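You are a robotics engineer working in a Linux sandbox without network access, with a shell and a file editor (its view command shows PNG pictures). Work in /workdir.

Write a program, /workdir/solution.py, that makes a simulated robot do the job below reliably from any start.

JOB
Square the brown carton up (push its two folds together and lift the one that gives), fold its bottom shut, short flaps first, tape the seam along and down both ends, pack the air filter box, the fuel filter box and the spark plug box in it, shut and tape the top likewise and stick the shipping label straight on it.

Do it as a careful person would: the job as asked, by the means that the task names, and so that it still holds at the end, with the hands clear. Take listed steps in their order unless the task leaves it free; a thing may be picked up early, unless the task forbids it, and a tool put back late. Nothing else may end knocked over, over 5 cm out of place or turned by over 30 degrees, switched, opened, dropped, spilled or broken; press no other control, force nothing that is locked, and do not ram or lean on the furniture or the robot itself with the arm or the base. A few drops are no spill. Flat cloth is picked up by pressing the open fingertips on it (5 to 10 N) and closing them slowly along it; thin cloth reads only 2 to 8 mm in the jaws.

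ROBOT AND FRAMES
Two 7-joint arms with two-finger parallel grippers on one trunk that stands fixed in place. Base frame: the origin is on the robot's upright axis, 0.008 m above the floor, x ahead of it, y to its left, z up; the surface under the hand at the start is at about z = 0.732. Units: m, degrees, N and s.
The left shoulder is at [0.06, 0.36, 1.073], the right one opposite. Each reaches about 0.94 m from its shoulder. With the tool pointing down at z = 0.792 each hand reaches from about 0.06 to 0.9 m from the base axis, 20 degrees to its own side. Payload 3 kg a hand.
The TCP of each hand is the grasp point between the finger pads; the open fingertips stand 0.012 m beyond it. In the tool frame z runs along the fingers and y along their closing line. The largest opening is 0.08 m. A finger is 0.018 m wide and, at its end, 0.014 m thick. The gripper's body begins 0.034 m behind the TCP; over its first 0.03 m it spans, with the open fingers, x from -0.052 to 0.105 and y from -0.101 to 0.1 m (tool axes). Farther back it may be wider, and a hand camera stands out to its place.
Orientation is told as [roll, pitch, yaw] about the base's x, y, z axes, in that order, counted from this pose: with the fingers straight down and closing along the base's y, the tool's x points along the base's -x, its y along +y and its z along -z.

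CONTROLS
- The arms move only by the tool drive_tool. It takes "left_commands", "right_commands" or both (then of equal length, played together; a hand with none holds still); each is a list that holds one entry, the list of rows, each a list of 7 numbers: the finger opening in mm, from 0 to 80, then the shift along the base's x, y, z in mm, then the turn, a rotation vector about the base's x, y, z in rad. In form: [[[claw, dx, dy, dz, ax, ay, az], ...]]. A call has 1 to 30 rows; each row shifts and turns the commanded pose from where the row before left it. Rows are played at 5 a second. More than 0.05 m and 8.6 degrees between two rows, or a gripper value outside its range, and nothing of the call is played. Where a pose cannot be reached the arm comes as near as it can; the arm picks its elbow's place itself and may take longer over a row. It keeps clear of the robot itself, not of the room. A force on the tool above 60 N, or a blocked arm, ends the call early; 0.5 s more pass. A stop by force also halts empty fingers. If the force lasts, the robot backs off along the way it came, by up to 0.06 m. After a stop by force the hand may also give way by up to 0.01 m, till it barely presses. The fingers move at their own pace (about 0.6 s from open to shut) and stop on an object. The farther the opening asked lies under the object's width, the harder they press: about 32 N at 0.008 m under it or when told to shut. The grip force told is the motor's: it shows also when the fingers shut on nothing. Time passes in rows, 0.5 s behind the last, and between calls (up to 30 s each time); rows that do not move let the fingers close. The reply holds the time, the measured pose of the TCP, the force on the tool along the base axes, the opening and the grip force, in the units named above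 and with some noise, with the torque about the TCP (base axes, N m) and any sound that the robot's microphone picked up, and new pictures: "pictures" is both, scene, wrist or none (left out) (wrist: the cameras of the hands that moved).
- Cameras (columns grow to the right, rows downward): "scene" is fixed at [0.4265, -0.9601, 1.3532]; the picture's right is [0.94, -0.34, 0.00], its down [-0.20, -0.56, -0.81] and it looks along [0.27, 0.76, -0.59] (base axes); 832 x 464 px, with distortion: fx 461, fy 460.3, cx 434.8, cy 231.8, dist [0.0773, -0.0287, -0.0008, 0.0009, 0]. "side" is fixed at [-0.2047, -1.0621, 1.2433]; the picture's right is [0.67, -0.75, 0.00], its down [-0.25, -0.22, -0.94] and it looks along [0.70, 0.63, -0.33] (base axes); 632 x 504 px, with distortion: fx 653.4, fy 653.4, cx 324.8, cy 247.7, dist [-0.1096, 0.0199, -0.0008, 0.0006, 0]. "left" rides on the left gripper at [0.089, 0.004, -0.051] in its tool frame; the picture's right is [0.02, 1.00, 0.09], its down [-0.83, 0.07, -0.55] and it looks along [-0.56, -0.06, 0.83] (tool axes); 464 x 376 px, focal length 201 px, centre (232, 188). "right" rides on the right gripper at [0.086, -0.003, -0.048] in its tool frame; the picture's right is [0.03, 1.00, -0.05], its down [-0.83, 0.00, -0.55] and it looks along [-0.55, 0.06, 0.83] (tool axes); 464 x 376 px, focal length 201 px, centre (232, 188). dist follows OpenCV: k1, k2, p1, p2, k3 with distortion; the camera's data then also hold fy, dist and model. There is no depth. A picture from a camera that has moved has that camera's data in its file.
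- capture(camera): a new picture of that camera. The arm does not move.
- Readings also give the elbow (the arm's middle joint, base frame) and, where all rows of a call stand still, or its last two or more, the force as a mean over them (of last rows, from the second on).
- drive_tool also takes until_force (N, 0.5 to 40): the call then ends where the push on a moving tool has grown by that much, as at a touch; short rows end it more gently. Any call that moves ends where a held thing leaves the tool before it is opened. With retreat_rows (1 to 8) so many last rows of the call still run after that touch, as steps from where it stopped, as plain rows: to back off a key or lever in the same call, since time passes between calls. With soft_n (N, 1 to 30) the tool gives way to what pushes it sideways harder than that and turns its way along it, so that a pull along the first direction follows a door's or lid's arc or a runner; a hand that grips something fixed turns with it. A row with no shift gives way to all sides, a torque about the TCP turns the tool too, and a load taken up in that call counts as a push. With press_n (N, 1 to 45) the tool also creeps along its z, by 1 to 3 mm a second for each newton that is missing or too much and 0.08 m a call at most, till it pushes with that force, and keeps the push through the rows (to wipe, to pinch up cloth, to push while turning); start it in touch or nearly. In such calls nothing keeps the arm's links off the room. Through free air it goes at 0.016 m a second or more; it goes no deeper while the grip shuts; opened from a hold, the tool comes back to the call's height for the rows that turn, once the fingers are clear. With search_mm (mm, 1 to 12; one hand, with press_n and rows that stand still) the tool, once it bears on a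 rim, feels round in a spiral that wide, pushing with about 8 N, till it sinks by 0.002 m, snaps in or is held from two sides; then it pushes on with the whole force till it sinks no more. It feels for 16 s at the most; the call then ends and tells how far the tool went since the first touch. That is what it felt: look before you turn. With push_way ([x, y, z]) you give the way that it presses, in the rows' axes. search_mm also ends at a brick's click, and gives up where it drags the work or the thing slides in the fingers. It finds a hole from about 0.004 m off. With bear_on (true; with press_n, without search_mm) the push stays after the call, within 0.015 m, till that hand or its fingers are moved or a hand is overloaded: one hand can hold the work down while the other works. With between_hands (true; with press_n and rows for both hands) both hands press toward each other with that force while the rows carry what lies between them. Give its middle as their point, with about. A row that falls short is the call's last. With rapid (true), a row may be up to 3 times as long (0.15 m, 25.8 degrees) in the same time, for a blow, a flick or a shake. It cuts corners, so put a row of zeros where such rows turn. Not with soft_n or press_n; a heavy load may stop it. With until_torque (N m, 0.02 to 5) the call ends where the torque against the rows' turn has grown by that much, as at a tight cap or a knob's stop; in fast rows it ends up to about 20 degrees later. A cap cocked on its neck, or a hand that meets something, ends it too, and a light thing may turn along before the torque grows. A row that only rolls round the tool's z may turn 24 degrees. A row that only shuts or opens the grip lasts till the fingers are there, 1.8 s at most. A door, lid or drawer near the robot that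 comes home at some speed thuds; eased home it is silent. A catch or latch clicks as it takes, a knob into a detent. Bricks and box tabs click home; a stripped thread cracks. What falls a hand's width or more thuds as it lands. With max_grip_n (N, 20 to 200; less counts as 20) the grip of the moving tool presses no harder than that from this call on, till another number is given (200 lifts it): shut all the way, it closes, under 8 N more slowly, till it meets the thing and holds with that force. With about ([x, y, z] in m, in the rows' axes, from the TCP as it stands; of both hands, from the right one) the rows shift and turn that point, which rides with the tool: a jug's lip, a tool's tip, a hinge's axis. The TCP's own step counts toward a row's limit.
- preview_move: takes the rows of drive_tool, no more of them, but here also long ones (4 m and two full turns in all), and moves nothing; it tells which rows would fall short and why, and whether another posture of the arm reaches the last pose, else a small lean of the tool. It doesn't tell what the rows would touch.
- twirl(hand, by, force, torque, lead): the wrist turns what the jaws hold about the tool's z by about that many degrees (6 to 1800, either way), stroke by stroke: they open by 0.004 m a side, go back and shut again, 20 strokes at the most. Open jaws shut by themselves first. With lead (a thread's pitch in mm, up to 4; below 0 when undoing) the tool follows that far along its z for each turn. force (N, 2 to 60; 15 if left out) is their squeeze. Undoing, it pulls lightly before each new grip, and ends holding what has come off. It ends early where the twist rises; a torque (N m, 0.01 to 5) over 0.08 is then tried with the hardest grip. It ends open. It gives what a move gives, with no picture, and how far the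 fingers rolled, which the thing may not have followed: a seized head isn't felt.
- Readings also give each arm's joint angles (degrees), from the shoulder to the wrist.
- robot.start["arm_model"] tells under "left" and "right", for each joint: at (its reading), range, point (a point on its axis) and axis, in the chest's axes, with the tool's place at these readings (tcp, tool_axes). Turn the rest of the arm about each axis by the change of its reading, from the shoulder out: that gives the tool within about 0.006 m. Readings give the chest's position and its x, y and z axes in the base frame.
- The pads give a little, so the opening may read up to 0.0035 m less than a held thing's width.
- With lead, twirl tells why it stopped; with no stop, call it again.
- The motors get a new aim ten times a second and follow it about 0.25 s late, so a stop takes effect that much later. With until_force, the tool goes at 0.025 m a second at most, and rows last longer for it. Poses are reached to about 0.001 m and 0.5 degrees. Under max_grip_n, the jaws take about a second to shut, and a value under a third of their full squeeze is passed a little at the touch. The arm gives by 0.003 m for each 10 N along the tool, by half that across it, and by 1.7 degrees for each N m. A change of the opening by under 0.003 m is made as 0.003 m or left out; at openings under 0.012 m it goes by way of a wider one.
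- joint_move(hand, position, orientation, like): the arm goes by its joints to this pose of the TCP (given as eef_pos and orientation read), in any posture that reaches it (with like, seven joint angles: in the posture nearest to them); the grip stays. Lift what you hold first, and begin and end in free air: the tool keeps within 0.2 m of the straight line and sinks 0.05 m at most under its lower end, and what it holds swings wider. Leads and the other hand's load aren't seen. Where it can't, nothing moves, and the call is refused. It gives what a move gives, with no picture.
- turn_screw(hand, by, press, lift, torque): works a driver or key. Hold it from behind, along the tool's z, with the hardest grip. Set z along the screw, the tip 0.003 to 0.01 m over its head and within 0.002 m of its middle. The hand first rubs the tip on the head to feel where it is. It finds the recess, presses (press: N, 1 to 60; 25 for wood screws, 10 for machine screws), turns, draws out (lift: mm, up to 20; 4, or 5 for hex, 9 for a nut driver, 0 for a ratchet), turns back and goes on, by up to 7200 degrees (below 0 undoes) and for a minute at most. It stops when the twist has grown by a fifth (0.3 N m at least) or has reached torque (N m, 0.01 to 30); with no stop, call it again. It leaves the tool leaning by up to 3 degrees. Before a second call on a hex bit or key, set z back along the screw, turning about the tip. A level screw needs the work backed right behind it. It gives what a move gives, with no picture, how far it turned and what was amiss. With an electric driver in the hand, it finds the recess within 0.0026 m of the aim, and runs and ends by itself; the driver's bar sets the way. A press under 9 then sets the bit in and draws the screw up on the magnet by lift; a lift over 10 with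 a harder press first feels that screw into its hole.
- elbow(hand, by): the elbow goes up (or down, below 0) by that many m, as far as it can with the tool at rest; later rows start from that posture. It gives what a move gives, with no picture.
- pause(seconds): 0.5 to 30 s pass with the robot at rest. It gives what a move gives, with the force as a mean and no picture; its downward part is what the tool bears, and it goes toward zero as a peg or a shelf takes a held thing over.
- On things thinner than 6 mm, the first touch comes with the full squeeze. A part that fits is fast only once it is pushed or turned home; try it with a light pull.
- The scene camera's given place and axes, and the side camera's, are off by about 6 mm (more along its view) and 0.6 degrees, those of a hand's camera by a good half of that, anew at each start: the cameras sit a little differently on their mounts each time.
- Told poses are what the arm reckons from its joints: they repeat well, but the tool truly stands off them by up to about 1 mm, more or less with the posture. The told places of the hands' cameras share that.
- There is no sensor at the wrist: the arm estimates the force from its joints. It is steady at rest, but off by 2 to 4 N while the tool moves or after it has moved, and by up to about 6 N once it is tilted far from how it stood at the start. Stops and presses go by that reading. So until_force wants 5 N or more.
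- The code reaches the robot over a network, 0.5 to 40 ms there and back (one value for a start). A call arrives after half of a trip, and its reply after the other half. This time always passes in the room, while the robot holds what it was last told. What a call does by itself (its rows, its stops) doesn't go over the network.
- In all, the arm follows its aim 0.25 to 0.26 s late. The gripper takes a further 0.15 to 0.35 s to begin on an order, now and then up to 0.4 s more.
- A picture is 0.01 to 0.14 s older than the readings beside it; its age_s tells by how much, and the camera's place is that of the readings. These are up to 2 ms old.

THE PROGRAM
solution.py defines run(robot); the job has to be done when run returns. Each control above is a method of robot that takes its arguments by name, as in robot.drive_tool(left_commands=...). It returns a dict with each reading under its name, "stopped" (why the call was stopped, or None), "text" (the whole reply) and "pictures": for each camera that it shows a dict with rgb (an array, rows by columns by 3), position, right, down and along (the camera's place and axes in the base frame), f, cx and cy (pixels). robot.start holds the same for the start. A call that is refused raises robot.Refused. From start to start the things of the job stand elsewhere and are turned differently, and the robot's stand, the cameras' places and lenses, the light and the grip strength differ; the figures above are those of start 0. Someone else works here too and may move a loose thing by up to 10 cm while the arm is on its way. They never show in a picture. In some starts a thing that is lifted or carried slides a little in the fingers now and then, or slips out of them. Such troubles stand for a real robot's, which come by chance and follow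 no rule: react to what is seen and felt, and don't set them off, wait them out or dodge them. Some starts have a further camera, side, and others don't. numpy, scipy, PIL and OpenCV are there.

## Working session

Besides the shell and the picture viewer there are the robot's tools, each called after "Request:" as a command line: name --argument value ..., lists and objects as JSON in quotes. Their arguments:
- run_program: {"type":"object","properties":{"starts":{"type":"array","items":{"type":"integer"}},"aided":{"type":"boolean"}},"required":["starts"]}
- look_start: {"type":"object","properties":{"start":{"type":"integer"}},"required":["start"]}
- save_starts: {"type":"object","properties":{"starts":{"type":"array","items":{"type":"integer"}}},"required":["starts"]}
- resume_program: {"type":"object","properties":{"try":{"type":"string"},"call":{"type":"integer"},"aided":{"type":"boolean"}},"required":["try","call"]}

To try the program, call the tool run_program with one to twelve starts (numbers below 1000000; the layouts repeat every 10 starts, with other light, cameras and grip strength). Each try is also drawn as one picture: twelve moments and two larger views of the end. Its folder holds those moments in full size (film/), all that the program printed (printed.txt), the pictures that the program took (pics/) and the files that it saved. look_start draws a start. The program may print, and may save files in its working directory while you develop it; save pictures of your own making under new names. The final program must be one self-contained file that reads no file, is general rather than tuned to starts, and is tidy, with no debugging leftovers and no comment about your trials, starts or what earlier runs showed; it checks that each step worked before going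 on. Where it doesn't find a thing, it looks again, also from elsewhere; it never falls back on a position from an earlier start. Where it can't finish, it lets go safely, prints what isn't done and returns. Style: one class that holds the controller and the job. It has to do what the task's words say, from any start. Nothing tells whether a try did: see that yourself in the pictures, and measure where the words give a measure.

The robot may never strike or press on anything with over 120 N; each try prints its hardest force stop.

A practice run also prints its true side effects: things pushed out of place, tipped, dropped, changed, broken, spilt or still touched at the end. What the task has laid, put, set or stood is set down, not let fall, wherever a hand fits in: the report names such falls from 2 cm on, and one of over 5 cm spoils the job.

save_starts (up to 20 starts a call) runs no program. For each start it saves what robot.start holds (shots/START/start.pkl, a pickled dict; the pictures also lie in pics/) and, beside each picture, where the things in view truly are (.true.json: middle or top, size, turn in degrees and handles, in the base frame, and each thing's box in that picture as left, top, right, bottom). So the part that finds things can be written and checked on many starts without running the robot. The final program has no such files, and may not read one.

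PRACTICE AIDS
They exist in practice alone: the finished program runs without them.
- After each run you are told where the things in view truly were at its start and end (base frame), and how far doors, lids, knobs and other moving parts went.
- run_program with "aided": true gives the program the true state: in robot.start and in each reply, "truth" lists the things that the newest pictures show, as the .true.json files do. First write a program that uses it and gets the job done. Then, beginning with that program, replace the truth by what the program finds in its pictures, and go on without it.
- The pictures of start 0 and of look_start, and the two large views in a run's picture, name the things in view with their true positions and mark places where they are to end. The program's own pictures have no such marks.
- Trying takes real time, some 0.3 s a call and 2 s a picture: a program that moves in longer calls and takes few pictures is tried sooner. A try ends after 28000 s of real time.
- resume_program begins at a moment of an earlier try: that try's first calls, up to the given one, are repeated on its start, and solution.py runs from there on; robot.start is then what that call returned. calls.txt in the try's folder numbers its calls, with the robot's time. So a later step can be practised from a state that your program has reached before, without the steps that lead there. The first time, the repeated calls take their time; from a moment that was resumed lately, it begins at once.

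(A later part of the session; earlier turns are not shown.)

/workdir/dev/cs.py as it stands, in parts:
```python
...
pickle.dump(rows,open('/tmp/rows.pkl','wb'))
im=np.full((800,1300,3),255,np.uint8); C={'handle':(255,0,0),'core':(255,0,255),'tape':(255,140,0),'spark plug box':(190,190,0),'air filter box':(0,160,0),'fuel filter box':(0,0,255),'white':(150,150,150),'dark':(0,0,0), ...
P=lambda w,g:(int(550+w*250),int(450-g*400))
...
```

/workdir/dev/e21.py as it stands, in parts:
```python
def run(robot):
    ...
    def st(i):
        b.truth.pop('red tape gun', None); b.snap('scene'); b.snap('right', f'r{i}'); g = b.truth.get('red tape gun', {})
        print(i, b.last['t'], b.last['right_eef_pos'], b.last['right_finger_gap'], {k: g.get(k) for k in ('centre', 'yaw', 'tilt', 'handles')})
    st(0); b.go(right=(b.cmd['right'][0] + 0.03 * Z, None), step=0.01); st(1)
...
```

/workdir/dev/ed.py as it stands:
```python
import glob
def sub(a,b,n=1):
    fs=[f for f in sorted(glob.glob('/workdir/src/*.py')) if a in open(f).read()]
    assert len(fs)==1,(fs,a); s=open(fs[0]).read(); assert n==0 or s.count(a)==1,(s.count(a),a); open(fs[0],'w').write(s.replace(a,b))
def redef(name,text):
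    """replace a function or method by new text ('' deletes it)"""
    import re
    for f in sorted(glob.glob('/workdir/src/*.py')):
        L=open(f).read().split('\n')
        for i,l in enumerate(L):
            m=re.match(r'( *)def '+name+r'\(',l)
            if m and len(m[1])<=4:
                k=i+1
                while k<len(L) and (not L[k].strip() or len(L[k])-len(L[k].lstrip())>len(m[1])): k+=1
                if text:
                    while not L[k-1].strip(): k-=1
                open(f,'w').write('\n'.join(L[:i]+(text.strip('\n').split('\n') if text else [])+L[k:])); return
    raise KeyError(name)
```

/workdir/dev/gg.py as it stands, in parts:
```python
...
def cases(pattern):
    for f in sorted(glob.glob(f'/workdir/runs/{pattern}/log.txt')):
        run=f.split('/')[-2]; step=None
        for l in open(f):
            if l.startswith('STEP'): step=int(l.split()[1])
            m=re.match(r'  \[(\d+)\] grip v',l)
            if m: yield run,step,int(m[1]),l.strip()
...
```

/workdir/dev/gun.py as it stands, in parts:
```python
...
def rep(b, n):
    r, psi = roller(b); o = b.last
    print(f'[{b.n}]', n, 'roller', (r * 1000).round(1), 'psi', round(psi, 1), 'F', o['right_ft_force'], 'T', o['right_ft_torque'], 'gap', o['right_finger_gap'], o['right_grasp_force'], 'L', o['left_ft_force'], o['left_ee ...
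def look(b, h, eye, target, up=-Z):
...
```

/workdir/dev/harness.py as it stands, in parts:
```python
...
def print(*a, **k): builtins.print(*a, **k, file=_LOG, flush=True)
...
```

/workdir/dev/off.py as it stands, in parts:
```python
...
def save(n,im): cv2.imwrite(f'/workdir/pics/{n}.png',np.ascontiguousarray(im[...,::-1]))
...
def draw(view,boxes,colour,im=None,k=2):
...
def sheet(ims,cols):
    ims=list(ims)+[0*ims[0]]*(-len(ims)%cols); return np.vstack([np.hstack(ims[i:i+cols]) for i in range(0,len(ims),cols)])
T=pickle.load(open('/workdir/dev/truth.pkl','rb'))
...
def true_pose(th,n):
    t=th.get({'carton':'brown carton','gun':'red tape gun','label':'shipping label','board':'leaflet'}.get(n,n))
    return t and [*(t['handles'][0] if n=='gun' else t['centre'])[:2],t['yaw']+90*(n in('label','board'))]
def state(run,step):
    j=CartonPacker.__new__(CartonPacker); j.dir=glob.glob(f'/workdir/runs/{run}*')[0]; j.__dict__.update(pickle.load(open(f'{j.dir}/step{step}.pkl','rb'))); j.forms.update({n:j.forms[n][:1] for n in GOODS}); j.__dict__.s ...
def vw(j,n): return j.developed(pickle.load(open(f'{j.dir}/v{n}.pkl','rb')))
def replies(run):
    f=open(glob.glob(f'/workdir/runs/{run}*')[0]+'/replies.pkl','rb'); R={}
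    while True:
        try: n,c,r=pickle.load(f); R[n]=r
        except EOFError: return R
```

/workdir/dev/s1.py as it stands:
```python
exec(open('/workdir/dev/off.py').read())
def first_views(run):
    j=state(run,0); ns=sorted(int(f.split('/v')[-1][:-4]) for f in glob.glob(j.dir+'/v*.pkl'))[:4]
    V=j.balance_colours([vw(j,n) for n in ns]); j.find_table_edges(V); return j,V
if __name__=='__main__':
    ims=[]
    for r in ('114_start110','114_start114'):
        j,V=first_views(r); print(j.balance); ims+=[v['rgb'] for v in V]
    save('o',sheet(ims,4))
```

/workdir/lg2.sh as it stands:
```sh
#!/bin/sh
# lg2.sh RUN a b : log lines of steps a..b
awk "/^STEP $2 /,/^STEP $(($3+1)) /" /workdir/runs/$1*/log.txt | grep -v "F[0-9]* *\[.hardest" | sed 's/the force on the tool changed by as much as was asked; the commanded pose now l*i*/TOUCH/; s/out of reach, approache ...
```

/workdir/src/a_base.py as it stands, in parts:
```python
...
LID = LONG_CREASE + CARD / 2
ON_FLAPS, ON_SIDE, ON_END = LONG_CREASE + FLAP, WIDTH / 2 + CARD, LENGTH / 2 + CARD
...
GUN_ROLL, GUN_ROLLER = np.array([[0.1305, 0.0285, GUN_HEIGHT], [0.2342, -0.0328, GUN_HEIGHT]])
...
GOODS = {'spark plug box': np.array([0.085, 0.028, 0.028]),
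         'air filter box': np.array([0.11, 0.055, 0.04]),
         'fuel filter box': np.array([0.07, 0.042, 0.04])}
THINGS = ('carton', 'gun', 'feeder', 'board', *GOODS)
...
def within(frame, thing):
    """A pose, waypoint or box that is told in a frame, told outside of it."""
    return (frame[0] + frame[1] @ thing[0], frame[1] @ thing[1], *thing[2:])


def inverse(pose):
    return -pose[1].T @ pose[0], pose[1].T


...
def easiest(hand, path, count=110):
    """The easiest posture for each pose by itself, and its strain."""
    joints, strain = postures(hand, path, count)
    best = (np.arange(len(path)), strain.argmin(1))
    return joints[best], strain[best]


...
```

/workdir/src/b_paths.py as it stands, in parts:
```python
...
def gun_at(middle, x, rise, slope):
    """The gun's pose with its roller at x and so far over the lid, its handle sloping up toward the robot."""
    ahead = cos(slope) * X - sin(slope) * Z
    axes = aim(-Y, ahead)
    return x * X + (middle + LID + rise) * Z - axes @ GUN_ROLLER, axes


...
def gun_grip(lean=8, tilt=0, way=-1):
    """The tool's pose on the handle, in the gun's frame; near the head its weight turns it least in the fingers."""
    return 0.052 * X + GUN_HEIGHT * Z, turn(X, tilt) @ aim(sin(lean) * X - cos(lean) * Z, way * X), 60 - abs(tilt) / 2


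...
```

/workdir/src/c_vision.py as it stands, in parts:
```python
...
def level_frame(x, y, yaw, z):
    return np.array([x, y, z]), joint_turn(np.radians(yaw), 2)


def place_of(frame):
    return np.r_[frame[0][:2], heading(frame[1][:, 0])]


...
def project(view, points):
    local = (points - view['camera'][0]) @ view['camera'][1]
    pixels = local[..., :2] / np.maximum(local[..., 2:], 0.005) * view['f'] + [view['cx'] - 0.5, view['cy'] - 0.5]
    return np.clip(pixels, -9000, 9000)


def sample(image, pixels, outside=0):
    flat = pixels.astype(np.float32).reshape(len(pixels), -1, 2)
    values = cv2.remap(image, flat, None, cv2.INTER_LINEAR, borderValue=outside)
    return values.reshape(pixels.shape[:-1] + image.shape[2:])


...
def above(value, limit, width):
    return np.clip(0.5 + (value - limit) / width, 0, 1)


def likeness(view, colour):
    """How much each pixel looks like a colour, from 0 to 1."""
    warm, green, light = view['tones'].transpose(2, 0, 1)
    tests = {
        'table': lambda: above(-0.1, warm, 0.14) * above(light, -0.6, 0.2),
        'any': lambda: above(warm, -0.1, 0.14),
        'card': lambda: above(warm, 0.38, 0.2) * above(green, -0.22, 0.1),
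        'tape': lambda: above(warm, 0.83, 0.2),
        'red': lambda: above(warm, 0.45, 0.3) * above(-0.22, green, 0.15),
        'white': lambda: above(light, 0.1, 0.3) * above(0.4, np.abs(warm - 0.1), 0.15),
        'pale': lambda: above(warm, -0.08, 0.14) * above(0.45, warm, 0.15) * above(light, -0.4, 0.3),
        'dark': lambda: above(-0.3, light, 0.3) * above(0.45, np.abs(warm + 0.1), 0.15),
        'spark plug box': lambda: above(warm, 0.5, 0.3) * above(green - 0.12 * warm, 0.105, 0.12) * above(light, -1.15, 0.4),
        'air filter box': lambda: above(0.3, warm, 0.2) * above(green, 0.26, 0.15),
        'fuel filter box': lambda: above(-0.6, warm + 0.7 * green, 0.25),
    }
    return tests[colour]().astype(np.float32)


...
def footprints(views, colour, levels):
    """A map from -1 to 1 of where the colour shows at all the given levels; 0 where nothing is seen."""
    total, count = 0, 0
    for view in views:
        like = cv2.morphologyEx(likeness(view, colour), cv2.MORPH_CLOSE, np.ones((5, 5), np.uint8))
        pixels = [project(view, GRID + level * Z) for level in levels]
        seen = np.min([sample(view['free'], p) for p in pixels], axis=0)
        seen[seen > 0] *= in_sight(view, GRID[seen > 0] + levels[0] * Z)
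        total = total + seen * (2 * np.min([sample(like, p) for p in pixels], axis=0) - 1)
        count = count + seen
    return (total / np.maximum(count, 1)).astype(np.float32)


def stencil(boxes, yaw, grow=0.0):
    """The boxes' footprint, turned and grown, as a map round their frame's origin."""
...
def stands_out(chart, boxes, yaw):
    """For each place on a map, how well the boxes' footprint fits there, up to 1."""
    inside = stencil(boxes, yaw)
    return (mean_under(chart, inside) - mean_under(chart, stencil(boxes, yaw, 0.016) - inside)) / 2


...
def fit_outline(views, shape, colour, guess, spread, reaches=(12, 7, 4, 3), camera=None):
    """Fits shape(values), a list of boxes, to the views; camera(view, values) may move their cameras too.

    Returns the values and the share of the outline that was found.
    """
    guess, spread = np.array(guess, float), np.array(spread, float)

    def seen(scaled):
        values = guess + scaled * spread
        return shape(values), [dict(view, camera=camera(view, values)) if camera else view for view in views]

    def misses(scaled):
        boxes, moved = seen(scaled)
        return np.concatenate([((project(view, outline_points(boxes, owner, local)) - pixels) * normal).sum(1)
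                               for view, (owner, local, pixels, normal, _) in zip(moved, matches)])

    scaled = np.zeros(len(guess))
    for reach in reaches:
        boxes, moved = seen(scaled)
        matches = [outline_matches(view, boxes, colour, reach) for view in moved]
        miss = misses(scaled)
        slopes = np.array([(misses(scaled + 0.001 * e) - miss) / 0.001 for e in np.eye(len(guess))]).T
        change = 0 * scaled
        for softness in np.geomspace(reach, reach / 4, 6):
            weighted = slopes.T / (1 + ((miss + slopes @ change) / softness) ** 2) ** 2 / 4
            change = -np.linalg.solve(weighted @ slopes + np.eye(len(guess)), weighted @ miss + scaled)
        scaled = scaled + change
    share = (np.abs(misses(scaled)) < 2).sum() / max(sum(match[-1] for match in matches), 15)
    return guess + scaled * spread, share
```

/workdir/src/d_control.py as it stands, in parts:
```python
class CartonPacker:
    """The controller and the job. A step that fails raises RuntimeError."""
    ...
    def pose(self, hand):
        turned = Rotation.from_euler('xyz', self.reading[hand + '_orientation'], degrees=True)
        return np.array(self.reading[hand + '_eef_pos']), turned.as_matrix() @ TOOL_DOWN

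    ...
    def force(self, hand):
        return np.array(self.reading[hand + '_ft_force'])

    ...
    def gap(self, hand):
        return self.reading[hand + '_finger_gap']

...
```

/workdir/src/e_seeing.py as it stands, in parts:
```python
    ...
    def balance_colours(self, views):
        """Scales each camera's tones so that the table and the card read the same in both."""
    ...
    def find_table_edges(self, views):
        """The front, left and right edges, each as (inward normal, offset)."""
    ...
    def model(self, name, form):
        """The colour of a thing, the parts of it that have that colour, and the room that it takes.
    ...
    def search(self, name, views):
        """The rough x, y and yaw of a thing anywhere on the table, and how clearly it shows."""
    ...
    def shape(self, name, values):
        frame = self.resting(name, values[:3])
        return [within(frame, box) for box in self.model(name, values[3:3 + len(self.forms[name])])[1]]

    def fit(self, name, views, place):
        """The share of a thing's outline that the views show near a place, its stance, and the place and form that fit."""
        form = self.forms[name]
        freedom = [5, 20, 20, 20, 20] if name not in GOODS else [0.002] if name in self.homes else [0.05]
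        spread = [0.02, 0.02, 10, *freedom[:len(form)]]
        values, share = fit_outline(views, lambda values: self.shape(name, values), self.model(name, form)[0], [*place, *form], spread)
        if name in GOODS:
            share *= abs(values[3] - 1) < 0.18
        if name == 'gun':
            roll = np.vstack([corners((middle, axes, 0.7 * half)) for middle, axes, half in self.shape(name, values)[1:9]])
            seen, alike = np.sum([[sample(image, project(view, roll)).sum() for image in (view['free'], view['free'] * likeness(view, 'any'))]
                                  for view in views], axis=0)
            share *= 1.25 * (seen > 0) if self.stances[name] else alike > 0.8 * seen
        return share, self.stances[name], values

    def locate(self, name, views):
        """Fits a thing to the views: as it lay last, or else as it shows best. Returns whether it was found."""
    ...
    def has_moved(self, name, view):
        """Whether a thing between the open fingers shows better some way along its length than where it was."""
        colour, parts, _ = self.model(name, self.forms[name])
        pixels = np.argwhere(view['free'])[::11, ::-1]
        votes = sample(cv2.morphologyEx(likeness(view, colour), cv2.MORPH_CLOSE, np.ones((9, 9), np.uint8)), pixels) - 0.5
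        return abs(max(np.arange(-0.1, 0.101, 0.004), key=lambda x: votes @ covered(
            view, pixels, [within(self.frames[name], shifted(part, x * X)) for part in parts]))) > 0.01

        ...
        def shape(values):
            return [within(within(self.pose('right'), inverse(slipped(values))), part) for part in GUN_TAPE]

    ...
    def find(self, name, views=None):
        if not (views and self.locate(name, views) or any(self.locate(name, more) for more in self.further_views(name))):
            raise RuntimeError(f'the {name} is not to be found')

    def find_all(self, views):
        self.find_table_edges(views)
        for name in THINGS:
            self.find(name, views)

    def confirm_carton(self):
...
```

View /workdir/pics/o.png

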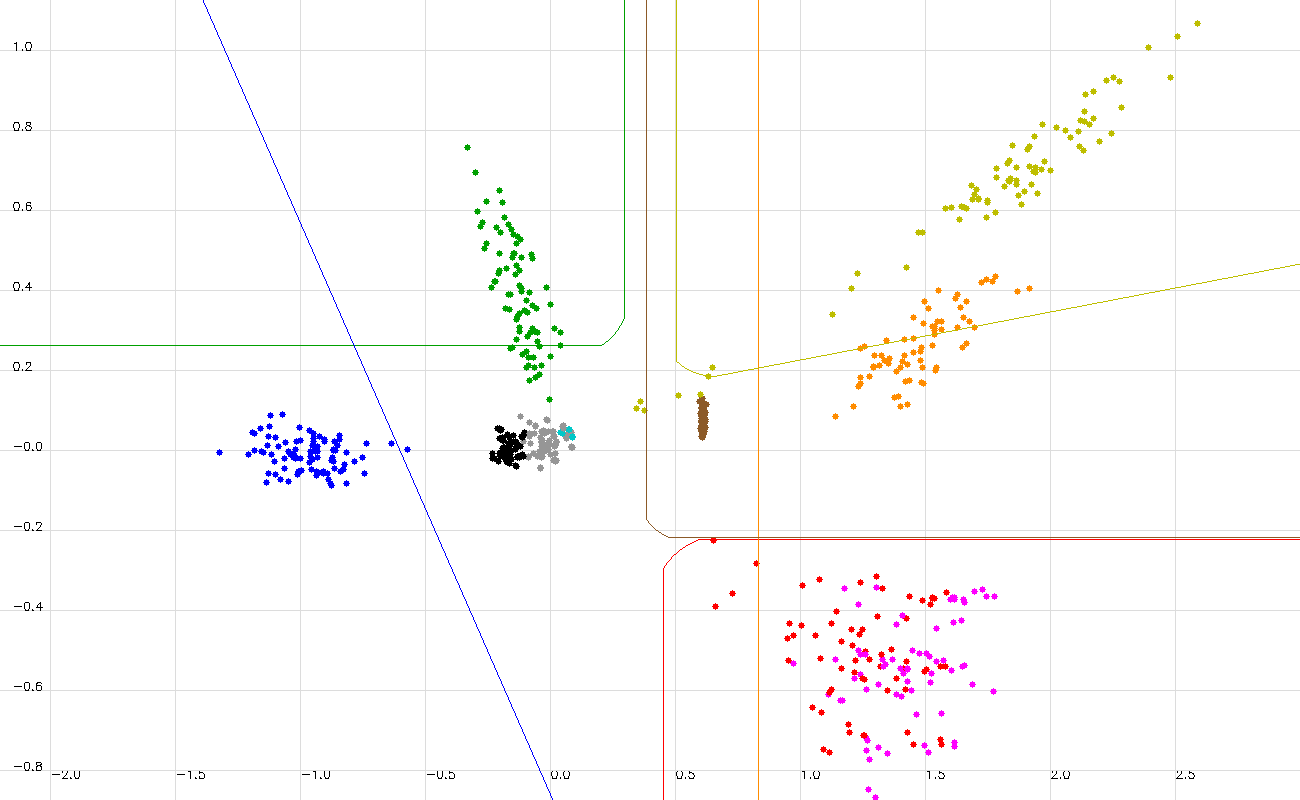

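```bash
cd /workdir && python3 - <<'E'
exec(open('dev/ed.py').read())
sub("above(warm, 0.45, 0.3) * above(-0.22, green, 0.15)","above(warm, 0.45, 0.3) * above(-0.11, green, 0.15)")
sub("above(green, 0.26, 0.15)","above(green, 0.23, 0.15)")
sub("(np.abs(misses(scaled)) < 2).sum()","(np.abs(misses(scaled)) < reaches[-1] / 1.5).sum()")
sub("""        values, share = fit_outline(views, lambda values: self.shape(name, values), self.model(name, form)[0], [*place, *form], spread)
""","""        reaches = (12, 7, 4, 3) if self.camera_error['left'].any() else (12, 8, 6)
        values, share = fit_outline(views, lambda values: self.shape(name, values), self.model(name, form)[0], [*place, *form], spread, reaches)
""")
E
cat > dev/sv.py <<'E'
# offline regression of both survey passes on all recorded starts: python3 dev/sv.py PART(0|1)
exec(open('/workdir/dev/off.py').read())
import os
cv2.setNumThreads(1)
S=[]; _f=CartonPacker.fit
def fit(self,*a): r=_f(self,*a); S.append(r); return r
CartonPacker.fit=fit
def one(j,V,ref):
    j.find_table_edges(V); out=[]
    for n in THINGS:
        S.clear(); ok=j.locate(n,V); best=max([r[0] for r in S if r[1]==0] or [0]); other=max([r[0] for r in S if r[1]] or [0])
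        e=np.linalg.norm((j.frames[n][0]-ref.frames[n][0])[:2]) if ok and ref else 0
        out.append(f"{n[:3]}{best:.2f}"+(f"/{other:.2f}" if other>best-0.15 else '')+('' if ok else '!')+(f" E{e*1000:.0f}" if e>0.015 else ''))
    return ' '.join(o for o in out if float(o[3:7])<0.8 or len(o)>7)
seen=set()
for d in sorted(glob.glob('/workdir/runs/*_start*'))[::-1]:
    s=int(d.split('start')[1])
    if s in seen or s%2!=int(sys.argv[1]) or not os.path.exists(d+'/step0.pkl') or not os.path.exists(d+'/v2.pkl') or len(sys.argv)>2 and s<int(sys.argv[2]): continue
    b=os.path.basename(d); j=state(b,0); j.dir=d
    if 'feeder' not in j.forms: continue
    seen.add(s); ns=sorted(int(f.split('/v')[-1][:-4]) for f in glob.glob(d+'/v*.pkl'))
    ref=state(b,1) if os.path.exists(d+'/step1.pkl') else None
    a=one(j,j.balance_colours([vw(j,n) for n in ns[:4]]),ref); c=''
    if ref: j.table,j.camera_error=ref.table,ref.camera_error; j.forms['carton']=[2]; c=one(j,[vw(j,n) for n in [n for n in ns if n<=ref.n][-4:]],ref)
    print(s,a,'|',c,flush=True)
E
export OMP_NUM_THREADS=1; (python3 dev/sv.py 0 > /tmp/o0 2>&1 & python3 dev/sv.py 1 > /tmp/o1 2>&1; wait); sort -n /tmp/o0 /tmp/o1
```

```text
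                        ~~^^^^^^^^^
                  ~~~~~~~~^^^^^
    S.clear(); ok=j.locate(n,V); best=max([r[0] for r in S if r[1]==0] or [0]); other=max([r[0] for r in S if r[1]] or [0])
    a=one(j,j.balance_colours([vw(j,n) for n in ns[:4]]),ref); c=''
    def fit(self,*a): r=_f(self,*a); S.append(r); return r
  File "/workdir/dev/sv.py", line 11, in one
  File "/workdir/dev/sv.py", line 23, in <module>
  File "/workdir/dev/sv.py", line 6, in fit
  File "<string>", line 1111, in fit
  File "<string>", line 1136, in locate
AttributeError: 'CartonPacker' object has no attribute 'homes'. Did you mean: 'boxes'?
Traceback (most recent call last):
20 fee0.71 spa0.79 air0.71/0.57 fue0.76 | 
24 air0.78/0.66 | 
27 air0.86/0.79 fue1.00/0.88 | 
28  | 
29 spa0.62 | spa0.63
30 fee0.67 fue0.78 | 
31  | 
32  | 
33 spa1.00/0.87 air0.97/0.84 | 
34 boa0.74 air0.82/0.89 | 
35 boa0.77 air0.89/0.78 | 
36  | 
37 air0.81/0.72 | air0.76
38 air0.91/0.77 | 
39 spa0.68 | spa0.55
100 fee0.70 | 
101 spa0.96/0.82 | 
102 air0.89/0.77 | 
103 spa0.99/0.90 | 
104 air1.00/0.92 | 
105 air0.92/0.84 | 
106 spa0.85/0.71 air0.99/0.86 | spa0.73
107 air0.93/0.88 | 
108 air0.85/0.71 | 
109 spa0.00/0.00! | boa0.78 spa0.00/0.00!
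110 fee0.75 air0.83/0.68 fue0.00/0.00! | 
111 air0.87/0.73 | 
112 air0.83/0.79 | 
113 spa1.00/0.93 | 
114 air0.84/0.99 fue0.87/0.80 | 
115 boa0.74 spa1.00/0.86 air0.90/0.77 fue0.82/0.68 | 
116 air0.96/0.92 | spa0.77
118 fee0.73 spa0.75 air0.79 fue0.67 | 
119 spa0.75 | spa0.66
```

```bash
cd /workdir && cat > /tmp/a.py <<'E'
__name__='x'
exec(open('/workdir/dev/s1.py').read())
ims=[]
for r,name in (('109_start109','spark plug box'),('114_start110','fuel filter box'),('*_start39','spark plug box')):
    j,V=first_views(r)
    for n in THINGS[:THINGS.index(name)]: j.locate(n,V)
    s=int(r.split('start')[1])%10; p=true_pose(T[s],name)
    screens = [box for other in ('carton', 'feeder', *GOODS) if other != name for box in j.boxes.get(other, ())]
    V=[dict(v,screens=screens) for v in V]
    place,score=j.search(name,V); f=j.fit(name,V,p); print(p,place,score,f)
    for k in (1,2,3):
        v=V[k]; B=j.shape(name,f[2]); c=project(v,B[0][0]).astype(int)
        x0,y0=np.clip(c-35,0,[464-70,376-70])
        ims.append(draw(v,B[:2],name,k=3)[y0*3:y0*3+210,x0*3:x0*3+210])
        ims.append(np.dstack([cv2.resize((likeness(v,name)*255).astype(np.uint8),None,fx=3,fy=3)[y0*3:y0*3+210,x0*3:x0*3+210]]*3))
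save('o',sheet(ims,6))
E
python3 /tmp/a.py
```

```text
[0.595, 0.175, 97.0] [np.float64(0.9600000000000006), np.float64(0.26000000000000134), np.float64(-90.0)] 0.2934028 (np.float64(0.5681818181818182), 0, array([ 0.594,  0.175, 97.22 ,  1.027]))
[0.738, -0.162, 170.0] [np.float64(0.6320000000000003), np.float64(-0.10799999999999899), np.float64(-105.0)] 0.37571347 (np.float64(0.8387096774193549), 0, array([  0.738,  -0.168, 163.382,   0.892]))
[0.595, 0.175, 97.0] [np.float64(0.5920000000000003), np.float64(0.17600000000000127), np.float64(-82.5)] 0.34137657 (np.float64(0.6774193548387096), 0, array([ 0.59 ,  0.174, 97.979,  0.993]))
```

View /workdir/pics/o.png

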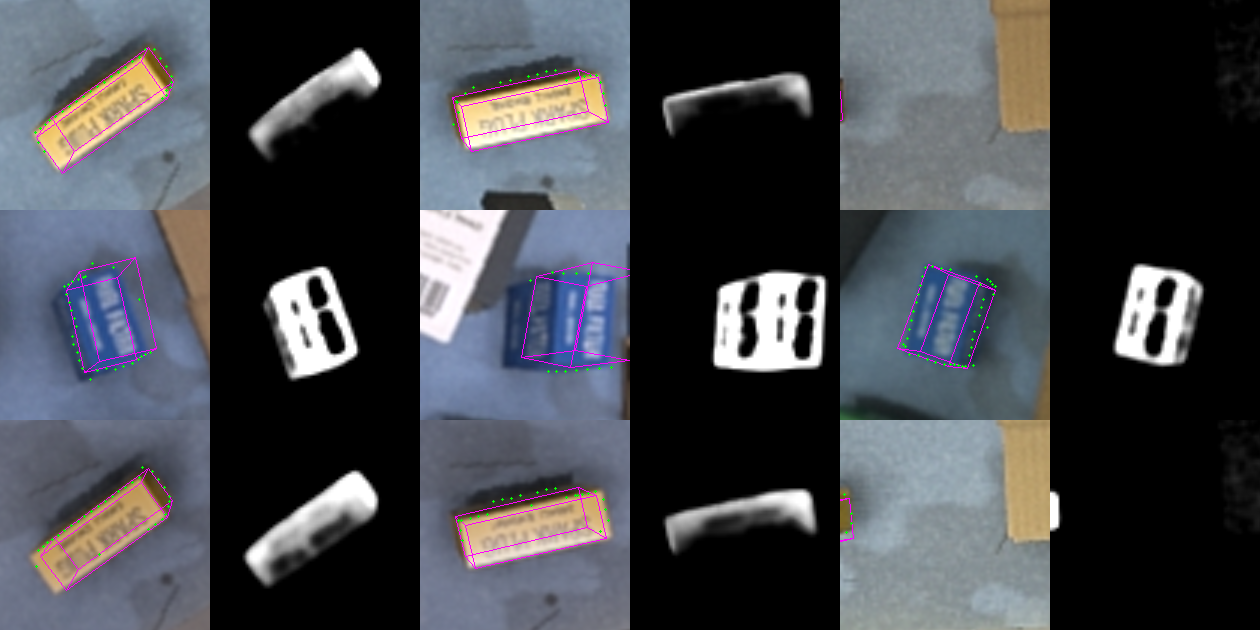

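```bash
cd /workdir && python3 - <<'E'
exec(open('dev/ed.py').read())
sub("cv2.MORPH_CLOSE, np.ones((5, 5), np.uint8))\n        pixels","cv2.MORPH_CLOSE, np.ones((9, 9), np.uint8))\n        pixels")
sub('''fits there, up to 1."""
    inside = stencil(boxes, yaw)
''','''fits there, up to 1. What is unseen counts as rather unlike."""
    inside, chart = stencil(boxes, yaw), np.where(chart == 0, np.float32(-0.7), chart)
''')
sub("""        for name in THINGS:
            self.find(name, views)""","""        for name in THINGS:
            self.stances[name] = 0
            self.find(name, views)""")
E
sed -i "s/        S.clear(); ok=j.locate/        S.clear(); j.stances[n]=0; j.__dict__.setdefault('homes',{}); ok=j.locate/; s/if other>best-0.15/if other>best-0.05/" dev/sv.py
export OMP_NUM_THREADS=1; (python3 dev/sv.py 0 > /tmp/o0 2>&1 & python3 dev/sv.py 1 > /tmp/o1 2>&1; wait); sort -n /tmp/o0 /tmp/o1 | grep -v '^[0-9]*  | $'
```

```text
20 fee0.71 spa0.79 air0.71 fue0.75 | 
24 air0.78 | 
25 air0.74/0.76 | air0.74/0.76
29 spa0.63 | spa0.64
30 fee0.67 air0.79 fue0.78 | 
34 boa0.74 air0.83/0.88 | 
35 boa0.77 | 
37  | air0.76
39 spa0.68 | spa0.55
100 fee0.70 | 
106  | spa0.73
107 air0.93/0.89 | 
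109 spa0.58 | boa0.78 spa0.59
110 fee0.75 fue0.77 | 
112 air0.83/0.79 | 
114 air0.84/0.99 | 
115 boa0.74 | 
116 air0.96/0.92 | spa0.77
118 fee0.73 spa0.76 air0.79 fue0.67 | 
119 spa0.75 | spa0.66
```

```bash
cd /workdir && W=170 ./lg2.sh 114_start115 9 9 | head -50; cat rp.py | head -20
```

```text
STEP 9 taping the bottom (call 263, t 570, cpu 23)
 [268] gun v[266, 268] [0.96] [ 0.803 -0.504 -27.313] [] true at [-1. -0.5 28.7] yaw 0.3
 [270] gun v[270] [0.95] [ 0.804 -0.504 -27.977] [] true at [-1.6 -0.5 28.7] yaw 1.0
 [278] gun v[278] [0.93] [ 0.804 -0.504 -27.999] [] true at [-1.4 -0.7 28.7] yaw 1.0
 [289] carton v[287, 289] [0.93] [ 0.671 -0.015 -14.672] [88.2 53.8 88.6 53.7 90. ] true th 88.1 at [ -0.1 1.3 125.8] yaw -0.1 tilt 0.1 flaps [53, 92, 53, 93]
 [291] grip v[291] [0.9, 0.89, 0.89, 0.88, 0.87, 0.89, 0.89, 0.03, 0.71, 0.9, 0.9, 0.72, 0.67, 0.78, 0.75, 0.02] [ 0.3 0. -0.8] -10.5
 [296] confirm 0.90 2
 [300] drive_tool F25 ['heard: snap, rip']
 [312] drive_tool F18 ['heard: snap, rip, snap']
 [323] gun v[323] [0.99] [ 0.801 -0.502 -27.659] [] true at [-1.7 0.1 28.7] yaw 0.7
 [327] carton v[325, 327] [0.89] [ 0.672 -0.013 -14.096] [87.9 89. 90. 88.2 90. ] true th 88.0 at [ 0.3 0.3 125.9] yaw -0.4 tilt 0.1 flaps [90, 92, 90, 93]
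tape_seam: the tape does not lie as it should
 [334] gun v[332, 334] [0.96] [ 0.8 -0.502 -27.068] [] true at [-0.3 0.5 28.7] yaw 0.1
 [336] gun v[336] [0.97] [ 0.801 -0.501 -27.832] [] true at [-1.2 -0.8 28.7] yaw 0.8
 [344] gun v[344] [0.95] [ 0.801 -0.501 -27.889] [] true at [-1.1 -0.2 28.7] yaw 0.9
 [355] carton v[353, 355] [0.96] [ 0.672 -0.015 -14.549] [88. 88.7 90. 88.4 90. ] true th 88.0 at [ -0.1 1.6 125.9] yaw 0.1 tilt 0.1 flaps [90, 92, 90, 93]
 [357] grip v[357] [0.91, 0.91, 0.91, 0.88, 0.91, 0.91, 0.91, 0.03, 0.72, 0.91, 0.91, 0.03, 0.69, 0.86, 0.77, 0.03] [ 0.1 0. -0.1] -10.6
 [361] confirm 0.90 1
 [365] drive_tool F26 ['heard: snap, rip']
 [377] drive_tool F20 ['heard: snap, rip, snap']
 [388] gun v[388] [1.0] [ 0.801 -0.502 -27.575] [] true at [-2.1 -0.5 28.7] yaw 0.6
 [392] carton v[390, 392] [0.88] [ 0.675 -0.014 -13.742] [87.8 89.3 90. 88.4 90. ] true th 88.0 at [ 0.3 0.2 125.9] yaw -0.2 tilt 0.1 flaps [90, 92, 90, 93]
tape_seam: the tape does not lie as it should
 [399] gun v[397, 399] [0.97] [ 0.798 -0.501 -27.628] [] true at [ 0.5 0. 28.7] yaw 0.6
 [401] gun v[401] [0.96] [ 0.8 -0.501 -27.932] [] true at [-1. -0.8 28.7] yaw 0.9
 [409] gun v[409] [0.97] [ 0.8 -0.501 -27.934] [] true at [-0.5 -0.8 28.7] yaw 0.9
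 [420] carton v[418, 420] [0.95] [ 0.675 -0.015 -14.035] [88. 89.4 90. 88.2 90. ] true th 88.0 at [ 0. 1. 125.9] yaw 0.1 tilt 0.0 flaps [90, 92, 90, 93]
 [422] grip v[422] [0.91, 0.91, 0.91, 0.01, 0.91, 0.91, 0.91, 0.03, 0.7, 0.91, 0.91, 0.05, 0.68, 0.78, 0.91, 0.03] [-1.3 0. -0.3] -10.6
 [426] confirm 0.88 1
 [430] drive_tool F26 ['heard: snap, rip']
 [442] drive_tool F19 ['heard: snap, rip, snap']
 [449] drive_tool F1 stopped in row 5 (right hand): the held thing left the tool; the commanded pose is now the measured one ['heard: thud']
lay_gun_down: it slipped out of the fingers
 [457] gun v[454, 457] [0.91] [ 0.792 -0.553 -20.653] [] true at [-0.3 0.8 28.7] yaw -0.3
 [459] gun v[459] [0.96] [ 0.794 -0.553 -21.131] [] true at [-1.7 -0.1 28.7] yaw 0.1
 [467] gun v[467] [1.0] [ 0.793 -0.552 -21.278] [] true at [-1.1 -0.1 28.7] yaw 0.3
 [478] gun v[478] [0.96] [ 0.799 -0.501 -28.194] [] true at [-0.6 -0.9 28.7] yaw 0.2
 [482] carton v[480, 482] [0.9] [ 0.677 -0.014 -13.611] [88. 89.3 90. 88.7 90. ] true th 88.0 at [ 0.6 0.4 125.9] yaw -0.2 tilt 0.1 flaps [90, 92, 90, 93]
tape_seam: the tape does not lie as it should
 [489] gun v[487, 489] [0.96] [ 0.798 -0.502 -27.531] [] true at [ 0.1 -0.1 28.7] yaw -0.5
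 [491] gun v[491] [0.96] [ 0.799 -0.502 -28.161] [] true at [-1. -0.9 28.7] yaw 0.2
 [499] gun v[499] [0.96] [ 0.799 -0.502 -28.209] [] true at [-0.8 -0.9 28.7] yaw 0.2
 [510] carton v[508, 510] [0.94] [ 0.677 -0.015 -13.778] [88.2 89.1 90. 87.7 90. ] true th 88.0 at [ 0.1 1.1 125.9] yaw -0.1 tilt 0.0 flaps [90, 92, 90, 93]
 [512] grip v[512] [0.89, 0.9, 0.89, 0.82, 0.89, 0.91, 0.91, 0.03, 0.73, 0.87, 0.89, 0.58, 0.71, 0.86, 0.85, 0.05] [-1.4 0. -0.4] -10.7
 [516] confirm 0.89 1
 [520] drive_tool F25 ['heard: snap, rip']
 [532] drive_tool F19 ['heard: snap, rip, snap']
 [543] gun v[543] [1.0] [ 0.79 -0.498 -27.806] [] true at [-1.6 0.2 28.7] yaw 0.8
 [547] carton v[545, 547] [0.84] [ 0.678 -0.016 -12.998] [87.5 88.7 90. 87.7 90. ] true th 88.0 at [ 0.9 1.2 125.9] yaw -0.7 tilt 0.0 flaps [90, 92, 90, 93]
tape_seam: the tape does not lie as it should
#!/usr/bin/env python3
# rp.py RUN a b : replies of calls a..b
import sys,glob,pickle,numpy as np
np.set_printoptions(precision=3,suppress=True,linewidth=200)
f=open(glob.glob(f'/workdir/runs/{sys.argv[1]}*')[0]+'/replies.pkl','rb'); a,b=map(int,sys.argv[2:4]); last={}
while True:
    try: n,c,r=pickle.load(f)
    except EOFError: break
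    if isinstance(r,str) or 'left_eef_pos' not in r: continue
    if a<=n<=b and c!='capture':
        print(n,c[:5],*[f"{h[0].upper()}{np.array(r[h+'_eef_pos'])}{np.round(r[h+'_orientation']).astype(int)} F{np.round(r[h+'_ft_force']).astype(int)} g{r[h+'_finger_gap']*1000:.1f}/{r[h+'_grasp_force']:.0f}"+(f" q{np.round(r[h+'_joint angles']).astype(int)}" if len(sys.argv)>4 else '') for h in('left','right') if n==a or np.abs(np.r_[r[h+'_eef_pos'],r[h+'_finger_gap']]-np.r_[last[h+'_eef_pos'],last[h+'_finger_gap']]).max()>0.0008],(r['stopped'] or '')[:50],*[l for l in r['text'].splitlines() if 'heard' in l])
    last=r
```

```bash
cd /workdir && ./rp.py 114_start115 296 317 | cut -c1-150; cat > /tmp/a.py <<'E'
exec(open('/workdir/dev/off.py').read())
j=state('114_start115',9)
save('o',sheet([cv2.resize(vw(j,n)['rgb'],None,fx=1.3,fy=1.3) for n in (291,325,327)],3))
E
python3 /tmp/a.py
```

```text
297 drive R[ 0.864 -0.064  1.05 ][ -18   71 -122] F[-1  0 -4] g22.0/23 
298 drive R[ 0.836 -0.058  1.051][ -14   71 -118] F[ 5 -2 -4] g22.2/23  heard: rip
299 drive R[ 0.822 -0.053  1.109][ -19   71 -122] F[ 1  0 -2] g22.0/23 
300 drive R[ 0.818 -0.052  1.108][ -20   71 -124] F[3 0 6] g22.0/22  heard: snap, rip
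301 drive R[ 0.737 -0.031  1.108][ -20   71 -124] F[ 2 -1  6] g22.0/23  heard: rip, rip, rip
302 drive L[0.644 0.199 0.98 ][  0   0 -15] F[ 0 -1 -2] g80.0/0 
303 drive R[0.505 0.029 1.067][ 76  37 -38] F[ 0 -1  2] g22.4/23  heard: rip, rip, rip
304 joint L[0.753 0.14  0.987][ 0 26 75] F[0 2 0] g80.0/0 
305 drive L[0.722 0.023 0.958][ 0 26 75] F[ 0  1 -1] g80.0/0 
306 drive L[0.722 0.023 0.933][ 0 26 75] F[-6  5 20] g79.7/0 
307 drive R[0.424 0.052 1.055][ 75  38 -38] F[ 1  0 -3] g22.1/22  heard: rip, rip
308 drive R[0.44  0.047 1.048][ 75  38 -38] F[-4  0 -4] g22.3/23 
309 drive R[0.446 0.046 1.048][ 75  38 -39] F[-4  1 -4] g23.0/23 
310 drive R[0.451 0.044 1.049][ 75  38 -38] F[-5  1 -4] g23.8/23 
311 drive R[0.457 0.043 1.049][ 75  38 -38] F[-5  1 -4] g24.5/22 
312 drive R[0.461 0.043 1.049][ 75  38 -38] F[-8  2 -1] g25.1/23  heard: snap, rip, snap
313 drive L[0.724 0.023 0.933][ 0 26 76] F[ 3  2 18] g79.7/0 R[0.461 0.042 1.018][ 75  38 -38] F[-3  1 -3] g24.7/23 
314 drive R[0.454 0.044 1.046][ 62  55 -48] F[ 0 -1 -5] g22.1/23 
315 drive L[0.734 0.227 0.993][ 0 26 75] F[0 1 0] g80.0/0 
316 drive R[0.454 0.044 1.14 ][ 62  55 -48] F[ 0  0 -5] g22.1/23 
317 drive R[ 0.843 -0.436  1.068][ 15 -14 -31] F[ 0  1 -5] g22.0/22 
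```

View /workdir/pics/o.png

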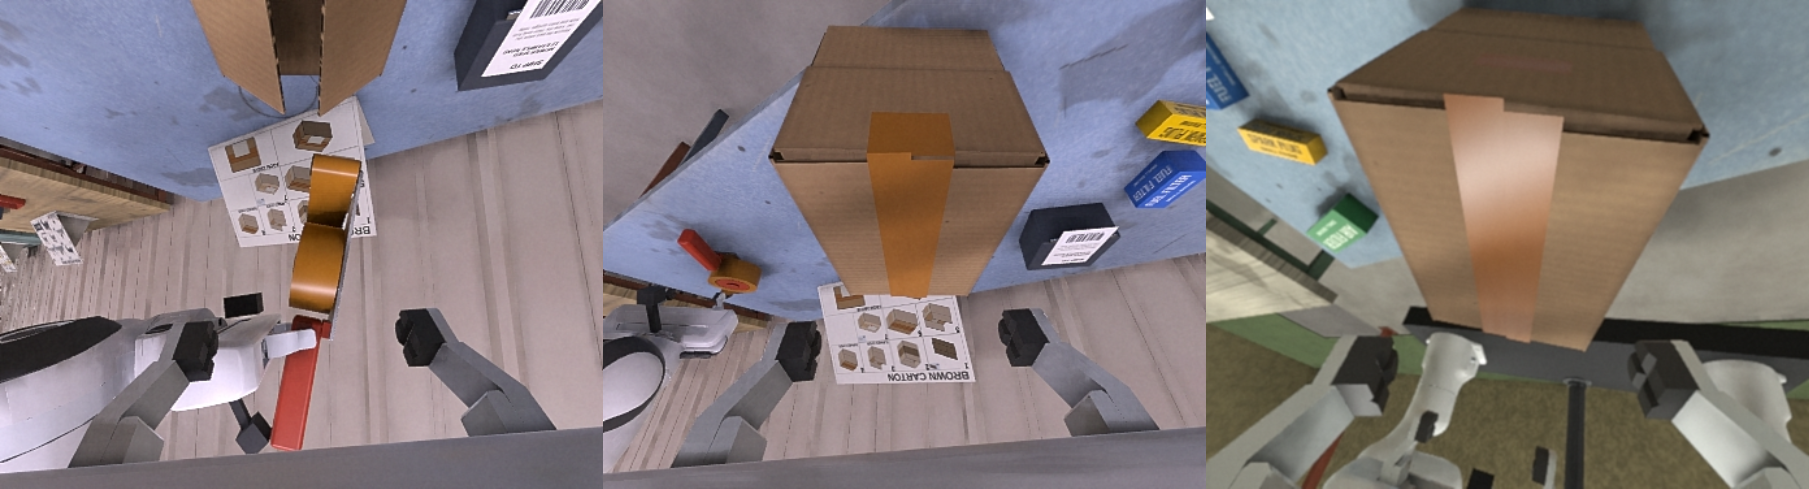

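```bash
cd /workdir; cat > /tmp/a.py <<'E'
exec(open('/workdir/dev/off.py').read())
import os
G={}
for d in sorted(glob.glob('/workdir/runs/*_start*')):
    s=int(d.split('start')[1])
    if s in G or s<27 or not os.path.exists(d+'/step10.pkl') or not os.path.exists(d+'/replies.pkl'): continue
    G[s]=round(max(r['right_grasp_force'] for r in replies(os.path.basename(d)).values() if isinstance(r,dict) and 'right_grasp_force' in r))
print(G)
for r in ['109_start100','111_start101','111_start102','114_start113','109_start104','114_start115','114_start116','111_start107','114_start118','114_start119']:
    try: j=state(r,2)
    except Exception as e: print(r,e); continue
    out=[]
    for m in (ON_FLAPS,LID):
      for lean in (8,18.7):
        st=[(0.147,-0.044,96),(0.147,-0.044,72),(0.017,0.01,96),(-0.1,0.01,80),(-0.053,0.01,40),(-0.13,0,40),(-0.13,0,15),(-0.12,-0.044,15),(-0.12,-0.044,0)]
        q,s=easiest('right',[within(j.work_place,within(gun_at(m,*a),gun_grip(lean))) for a in st]); out.append(s)
    print(r[-3:],place_of(j.work_place),np.max(out,0).round(1))
print(np.degrees(q).round())
E
python3 /tmp/a.py
```

```text
{31: 23, 32: 54, 28: 33, 29: 42, 27: 51, 33: 57, 36: 59, 34: 63, 38: 60, 100: 58, 101: 49, 103: 35, 104: 55, 106: 48, 107: 22, 108: 51, 109: 58, 102: 59, 105: 28, 111: 36, 112: 25, 113: 39, 118: 58, 119: 44}
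100 [ 0.628 -0.162 -2.5  ] [0.  0.  0.  0.1 0.1 0.6 1.2 1.  0.9]
101 [ 0.65  -0.125 -7.5  ] [0.  0.  0.1 0.1 0.  0.3 0.7 0.5 0.5]
102 [  0.68   -0.037 -12.5  ] [0.1 0.  0.  0.  0.  0.2 1.  0.7 0.3]
113 [  0.672  -0.075 -12.5  ] [0.1 0.  0.  0.  0.  0.1 0.8 0.6 0.3]
104 [ 0.657 -0.012 -7.5  ] [0.1 0.  0.  0.  0.  0.1 0.7 0.5 0.3]
115 [  0.672  -0.012 -15.   ] [0.  0.  0.  0.  0.1 0.6 inf inf 0.5]
116 [  0.65  -0.1  -10.  ] [0.1 0.1 0.1 0.1 0.  0.2 0.8 0.6 0.5]
107 [ 0.657 -0.013 -7.5  ] [0.1 0.1 0.  0.1 0.  0.1 0.7 0.5 0.3]
118 [  0.642  -0.088 -15.   ] [0.  0.  0.  0.  0.  0.4 inf 1.  0.4]
119 [ 0.657 -0.087 -7.5  ] [0.1 0.1 0.1 0.  0.  0.2 0.6 0.4 0.4]
[[  -2.   61.   16.   56.   64.   67.   77.]
 [ -11.   42.   27.   91.   75.   50.   38.]
 [ -12.   32.   27.   99.   72.   58.   65.]
 [ -55.   10.   74.  134.   93.   50.   35.]
 [  71.   -3.  -48.  149.  124.   54.  -25.]
 [  89.  -19.  -60.  158.  132.   44.  -40.]
 [ -67.   72.   75.  158.  141.   30. -128.]
 [ -37.   30.   58.  160.  136.   66.  -92.]
 [ -14.   36.   33.  158.  133.   82. -110.]]
```

```bash
cd /workdir && cat > tp.py <<'E'
#!/usr/bin/env python3
# tp.py RUN... : taping passes: roller (x,rise,slope) from the told pose, force in carton axes, gap, sounds
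exec(open('/workdir/dev/off.py').read())
import os,re
for run in sys.argv[1:]:
    R=replies(run); d=glob.glob(f'/workdir/runs/{run}*')[0]; L=open(d+'/log.txt').read()
    for m in list(re.finditer(r'\[(\d+)\] grip v.*\] (\S+)\n',L))[:int(os.environ.get('K',2))]:
        n0=int(m[1]); step=int(re.findall(r'STEP (\d+)',L[:m.start()])[-1]); j=state(run,step); sw=float(m[2])
        p=np.array(re.findall(r'carton v\[.*?\] \[.*?\] \[(.*?)\]',L[:m.start()])[-1].split(),float); lid=level_frame(*p,j.table+j.middle+LID); out=[]; last=None
        for n in range(n0+6,n0+45):
            r=R.get(n)
            if not isinstance(r,dict) or 'right_eef_pos' not in r: continue
            j.reading=r; g=within(inverse(lid),within(j.pose('right'),inverse(gun_grip(8-sw)))); c=(g[0]+g[1]@GUN_ROLLER)*1000
            if c[2]>60 and out and c[0]<0 or abs(c[1])>80: break
            if last is not None and np.abs(c-last).max()<0.3: continue
            last=c; F=j.force('right')@lid[1]; h=''.join(w.strip()[0].upper() for l in r['text'].splitlines() if 'heard' in l for w in l[6:].split(','))
            out.append(f"({c[0]:.0f},{c[2]:.0f},{np.degrees(np.arctan2(-g[1][2,0],g[1][0,0])):.0f})F{F[0]:.0f},{F[2]+4:.0f}g{j.gap('right')*1e4-220:.0f}{h}")
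        print(run,step,f"grip {r['right_grasp_force']:.0f} swing {sw}:",*out)
E
chmod +x tp.py; K=1 ./tp.py 114_start119 114_start112 114_start115 111_start107 114_start107
```

```text
114_start119 9 grip 43 swing 0.1: (148,-44,96)F-1,-2g0 (126,-45,94)F7,-3g0R (106,14,96)F-0,-2g0RR (100,12,96)F-0,4g0 (16,12,96)F-0,7g0RR (15,12,97)F-0,8g0R (-47,11,38)F-1,6g0RRR (-47,11,38)F-2,8g0 (-135,-6,40)F-3,-3g0RR (-123,-14,42)F-8,-1g0R (-121,-45,42)F-9,-2g3RR (-123,-44,48)F-2,-3g3 (-124,-44,55)F-4,-4g3S (-159,-45,60)F-2,-4g3 (-159,48,60)F-2,-4g0
114_start112 9 grip 24 swing -0.3: (148,-44,96)F-0,1g0 (124,-45,94)F6,1g0R (105,15,96)F1,1g0R (98,13,97)F3,10g0R (15,13,97)F2,10g0RRR (-49,11,39)F1,11g0RRR (-137,-6,40)F0,1g0RR (-123,-12,41)F-3,1g0 (-121,-14,41)F-4,1g0R (-118,-45,41)F-3,2g4RR (-120,-43,48)F-0,1g4 (-120,-44,54)F-0,2g4S (-161,-45,60)F1,2g4 (-161,48,60)F2,3g4
114_start115 9 grip 22 swing -10.5: (147,-45,96)F-1,0g0 (123,-46,95)F6,0g2R (104,13,96)F1,2g0 (98,13,97)F3,10g0SR (15,13,97)F3,10g0RRR (-51,9,39)F1,6g4RRR (-137,-6,40)F1,1g1RR (-122,-13,40)F-4,0g3 (-116,-13,40)F-4,0g10 (-110,-12,40)F-5,0g18 (-105,-13,41)F-5,0g25 (-101,-12,41)F-8,3g31SRS (-100,-43,40)F-3,1g27 (-161,-45,60)F0,-1g1 (-162,-46,60)F-0,-0g1 (-161,48,60)F0,-1g1
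111_start107 9 grip 0 swing -10.6:
114_start107 9 grip 21 swing -10.4: (145,-45,96)F-0,-1g-1 (121,-45,95)F5,1g4R (117,-46,95)F6,0g7 (100,13,96)F-0,-1g-1R (94,13,97)F1,10g-1R (14,12,97)F1,9g-1RRR (-51,9,39)F-0,6g4RRR (-51,9,39)F-2,7g4 (-51,9,39)F-0,6g4 (-139,-6,40)F-2,-1g1RR (-123,-12,40)F-2,-0g1 (-119,-14,41)F-5,1g4 (-115,-13,41)F-5,0g10 (-111,-14,41)F-4,1g15 (-108,-14,41)F-5,0g20 (-105,-14,41)F-5,1g23 (-102,-14,41)F-6,1g26SRS (-101,-45,41)F-4,0g26 (-165,-46,60)F0,-1g23 (-164,-47,60)F0,-0g23 (-164,47,60)F-1,-0g18
```

```bash
cd /workdir && cat dev/live.py dev/x4.py; cat > /tmp/a.py <<'E'
exec(open('/workdir/dev/off.py').read())
ims=[]
for r,p,ns in (('114_start115',(0.672,-0.013,-14.096),(325,327)),):
    j=state(r,9); o,A=level_frame(*p,j.table+j.middle+LID)
    for n,x in zip(ns,(-ON_END,ON_END)):
        v=vw(j,n); z,y=np.meshgrid(np.arange(0.01,-0.07,-0.0004),np.arange(-0.06,0.06,0.0004),indexing='ij')
        im=sample(v['rgb'],project(v,o+np.dstack([0*y+x,y,z])@A.T)); im[25::25,:12]=255; ims.append(im)
save('o',sheet(ims,2))
E
python3 /tmp/a.py
```

```text
def patch(self):
    self.reading = self.robot.start; self.aimed = {h: (*self.pose(h), 80) for h in HANDS}; self.n = LIVE; self.held = {}
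Dev.patch = patch
def gun_truth(self, tag):
    self.stale = True; p = self.call('capture', camera='scene')['pictures']['scene']; cv2.imwrite(f's{self.n}.png', p['rgb'][..., ::-1]); v = {'n': self.n}; t = self.truth.get('red tape gun')
    if not t: self.call('capture', camera='scene'); t = self.truth.get('red tape gun')
    G = within(self.pose('right'), inverse(gun_grip()))
    if t:
        h, c = [(np.array(p) - G[0]) @ G[1] * 1000 for p in (t['handles'][0], t['centre'])]
        print(f'[{v["n"]}]', tag, 'handle', h.round(0), 'centre', c.round(0), 'swing %.1f' % np.degrees(np.arctan2((c - h)[2], (c - h)[0])), 'tilt', t['tilt'], 'F', self.force('right'), self.reading['right_ft_torque'], f"g{self.gap('right') * 1000:.1f}/{self.squeeze('right')}")
Dev.gun_truth = gun_truth
def practise(self):
    self.aimed['right'] = opened(self.aimed['right'], 0); self.held['right'] = 'gun', gun_grip()
    G = within(self.pose('right'), inverse(gun_grip())); self.note('gun', shifted(G, -0.024 * Z))
    t = G[0] + G[1] @ [0.05, 0, 0.14]
    self.travel = lambda hand, path, beside=True: CartonPacker.travel(self, hand, path, True)
    self.gun_truth('start')
    for i in range(3):
        self.nudge('right', 0.03 * Z, step=0.01); self.gun_truth('up')
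    self.call('pause', seconds=20); self.gun_truth('paused')
    for i in range(3):
        self.move({'right': [shifted(self.aimed['right'], 0.05 * Z), self.aimed['right']]}, step=0.025); self.gun_truth('bob')
    for i in range(2):
        self.move({'right': [shifted(self.aimed['right'], 0.08 * Z), self.aimed['right']]}, step=0.04); self.gun_truth('bob fast')
    self.call('pause', seconds=20); self.gun_truth('paused')
    del self.travel
Dev.steps = lambda self: [('p', self.practise)] * 10
Dev.practise = practise
```

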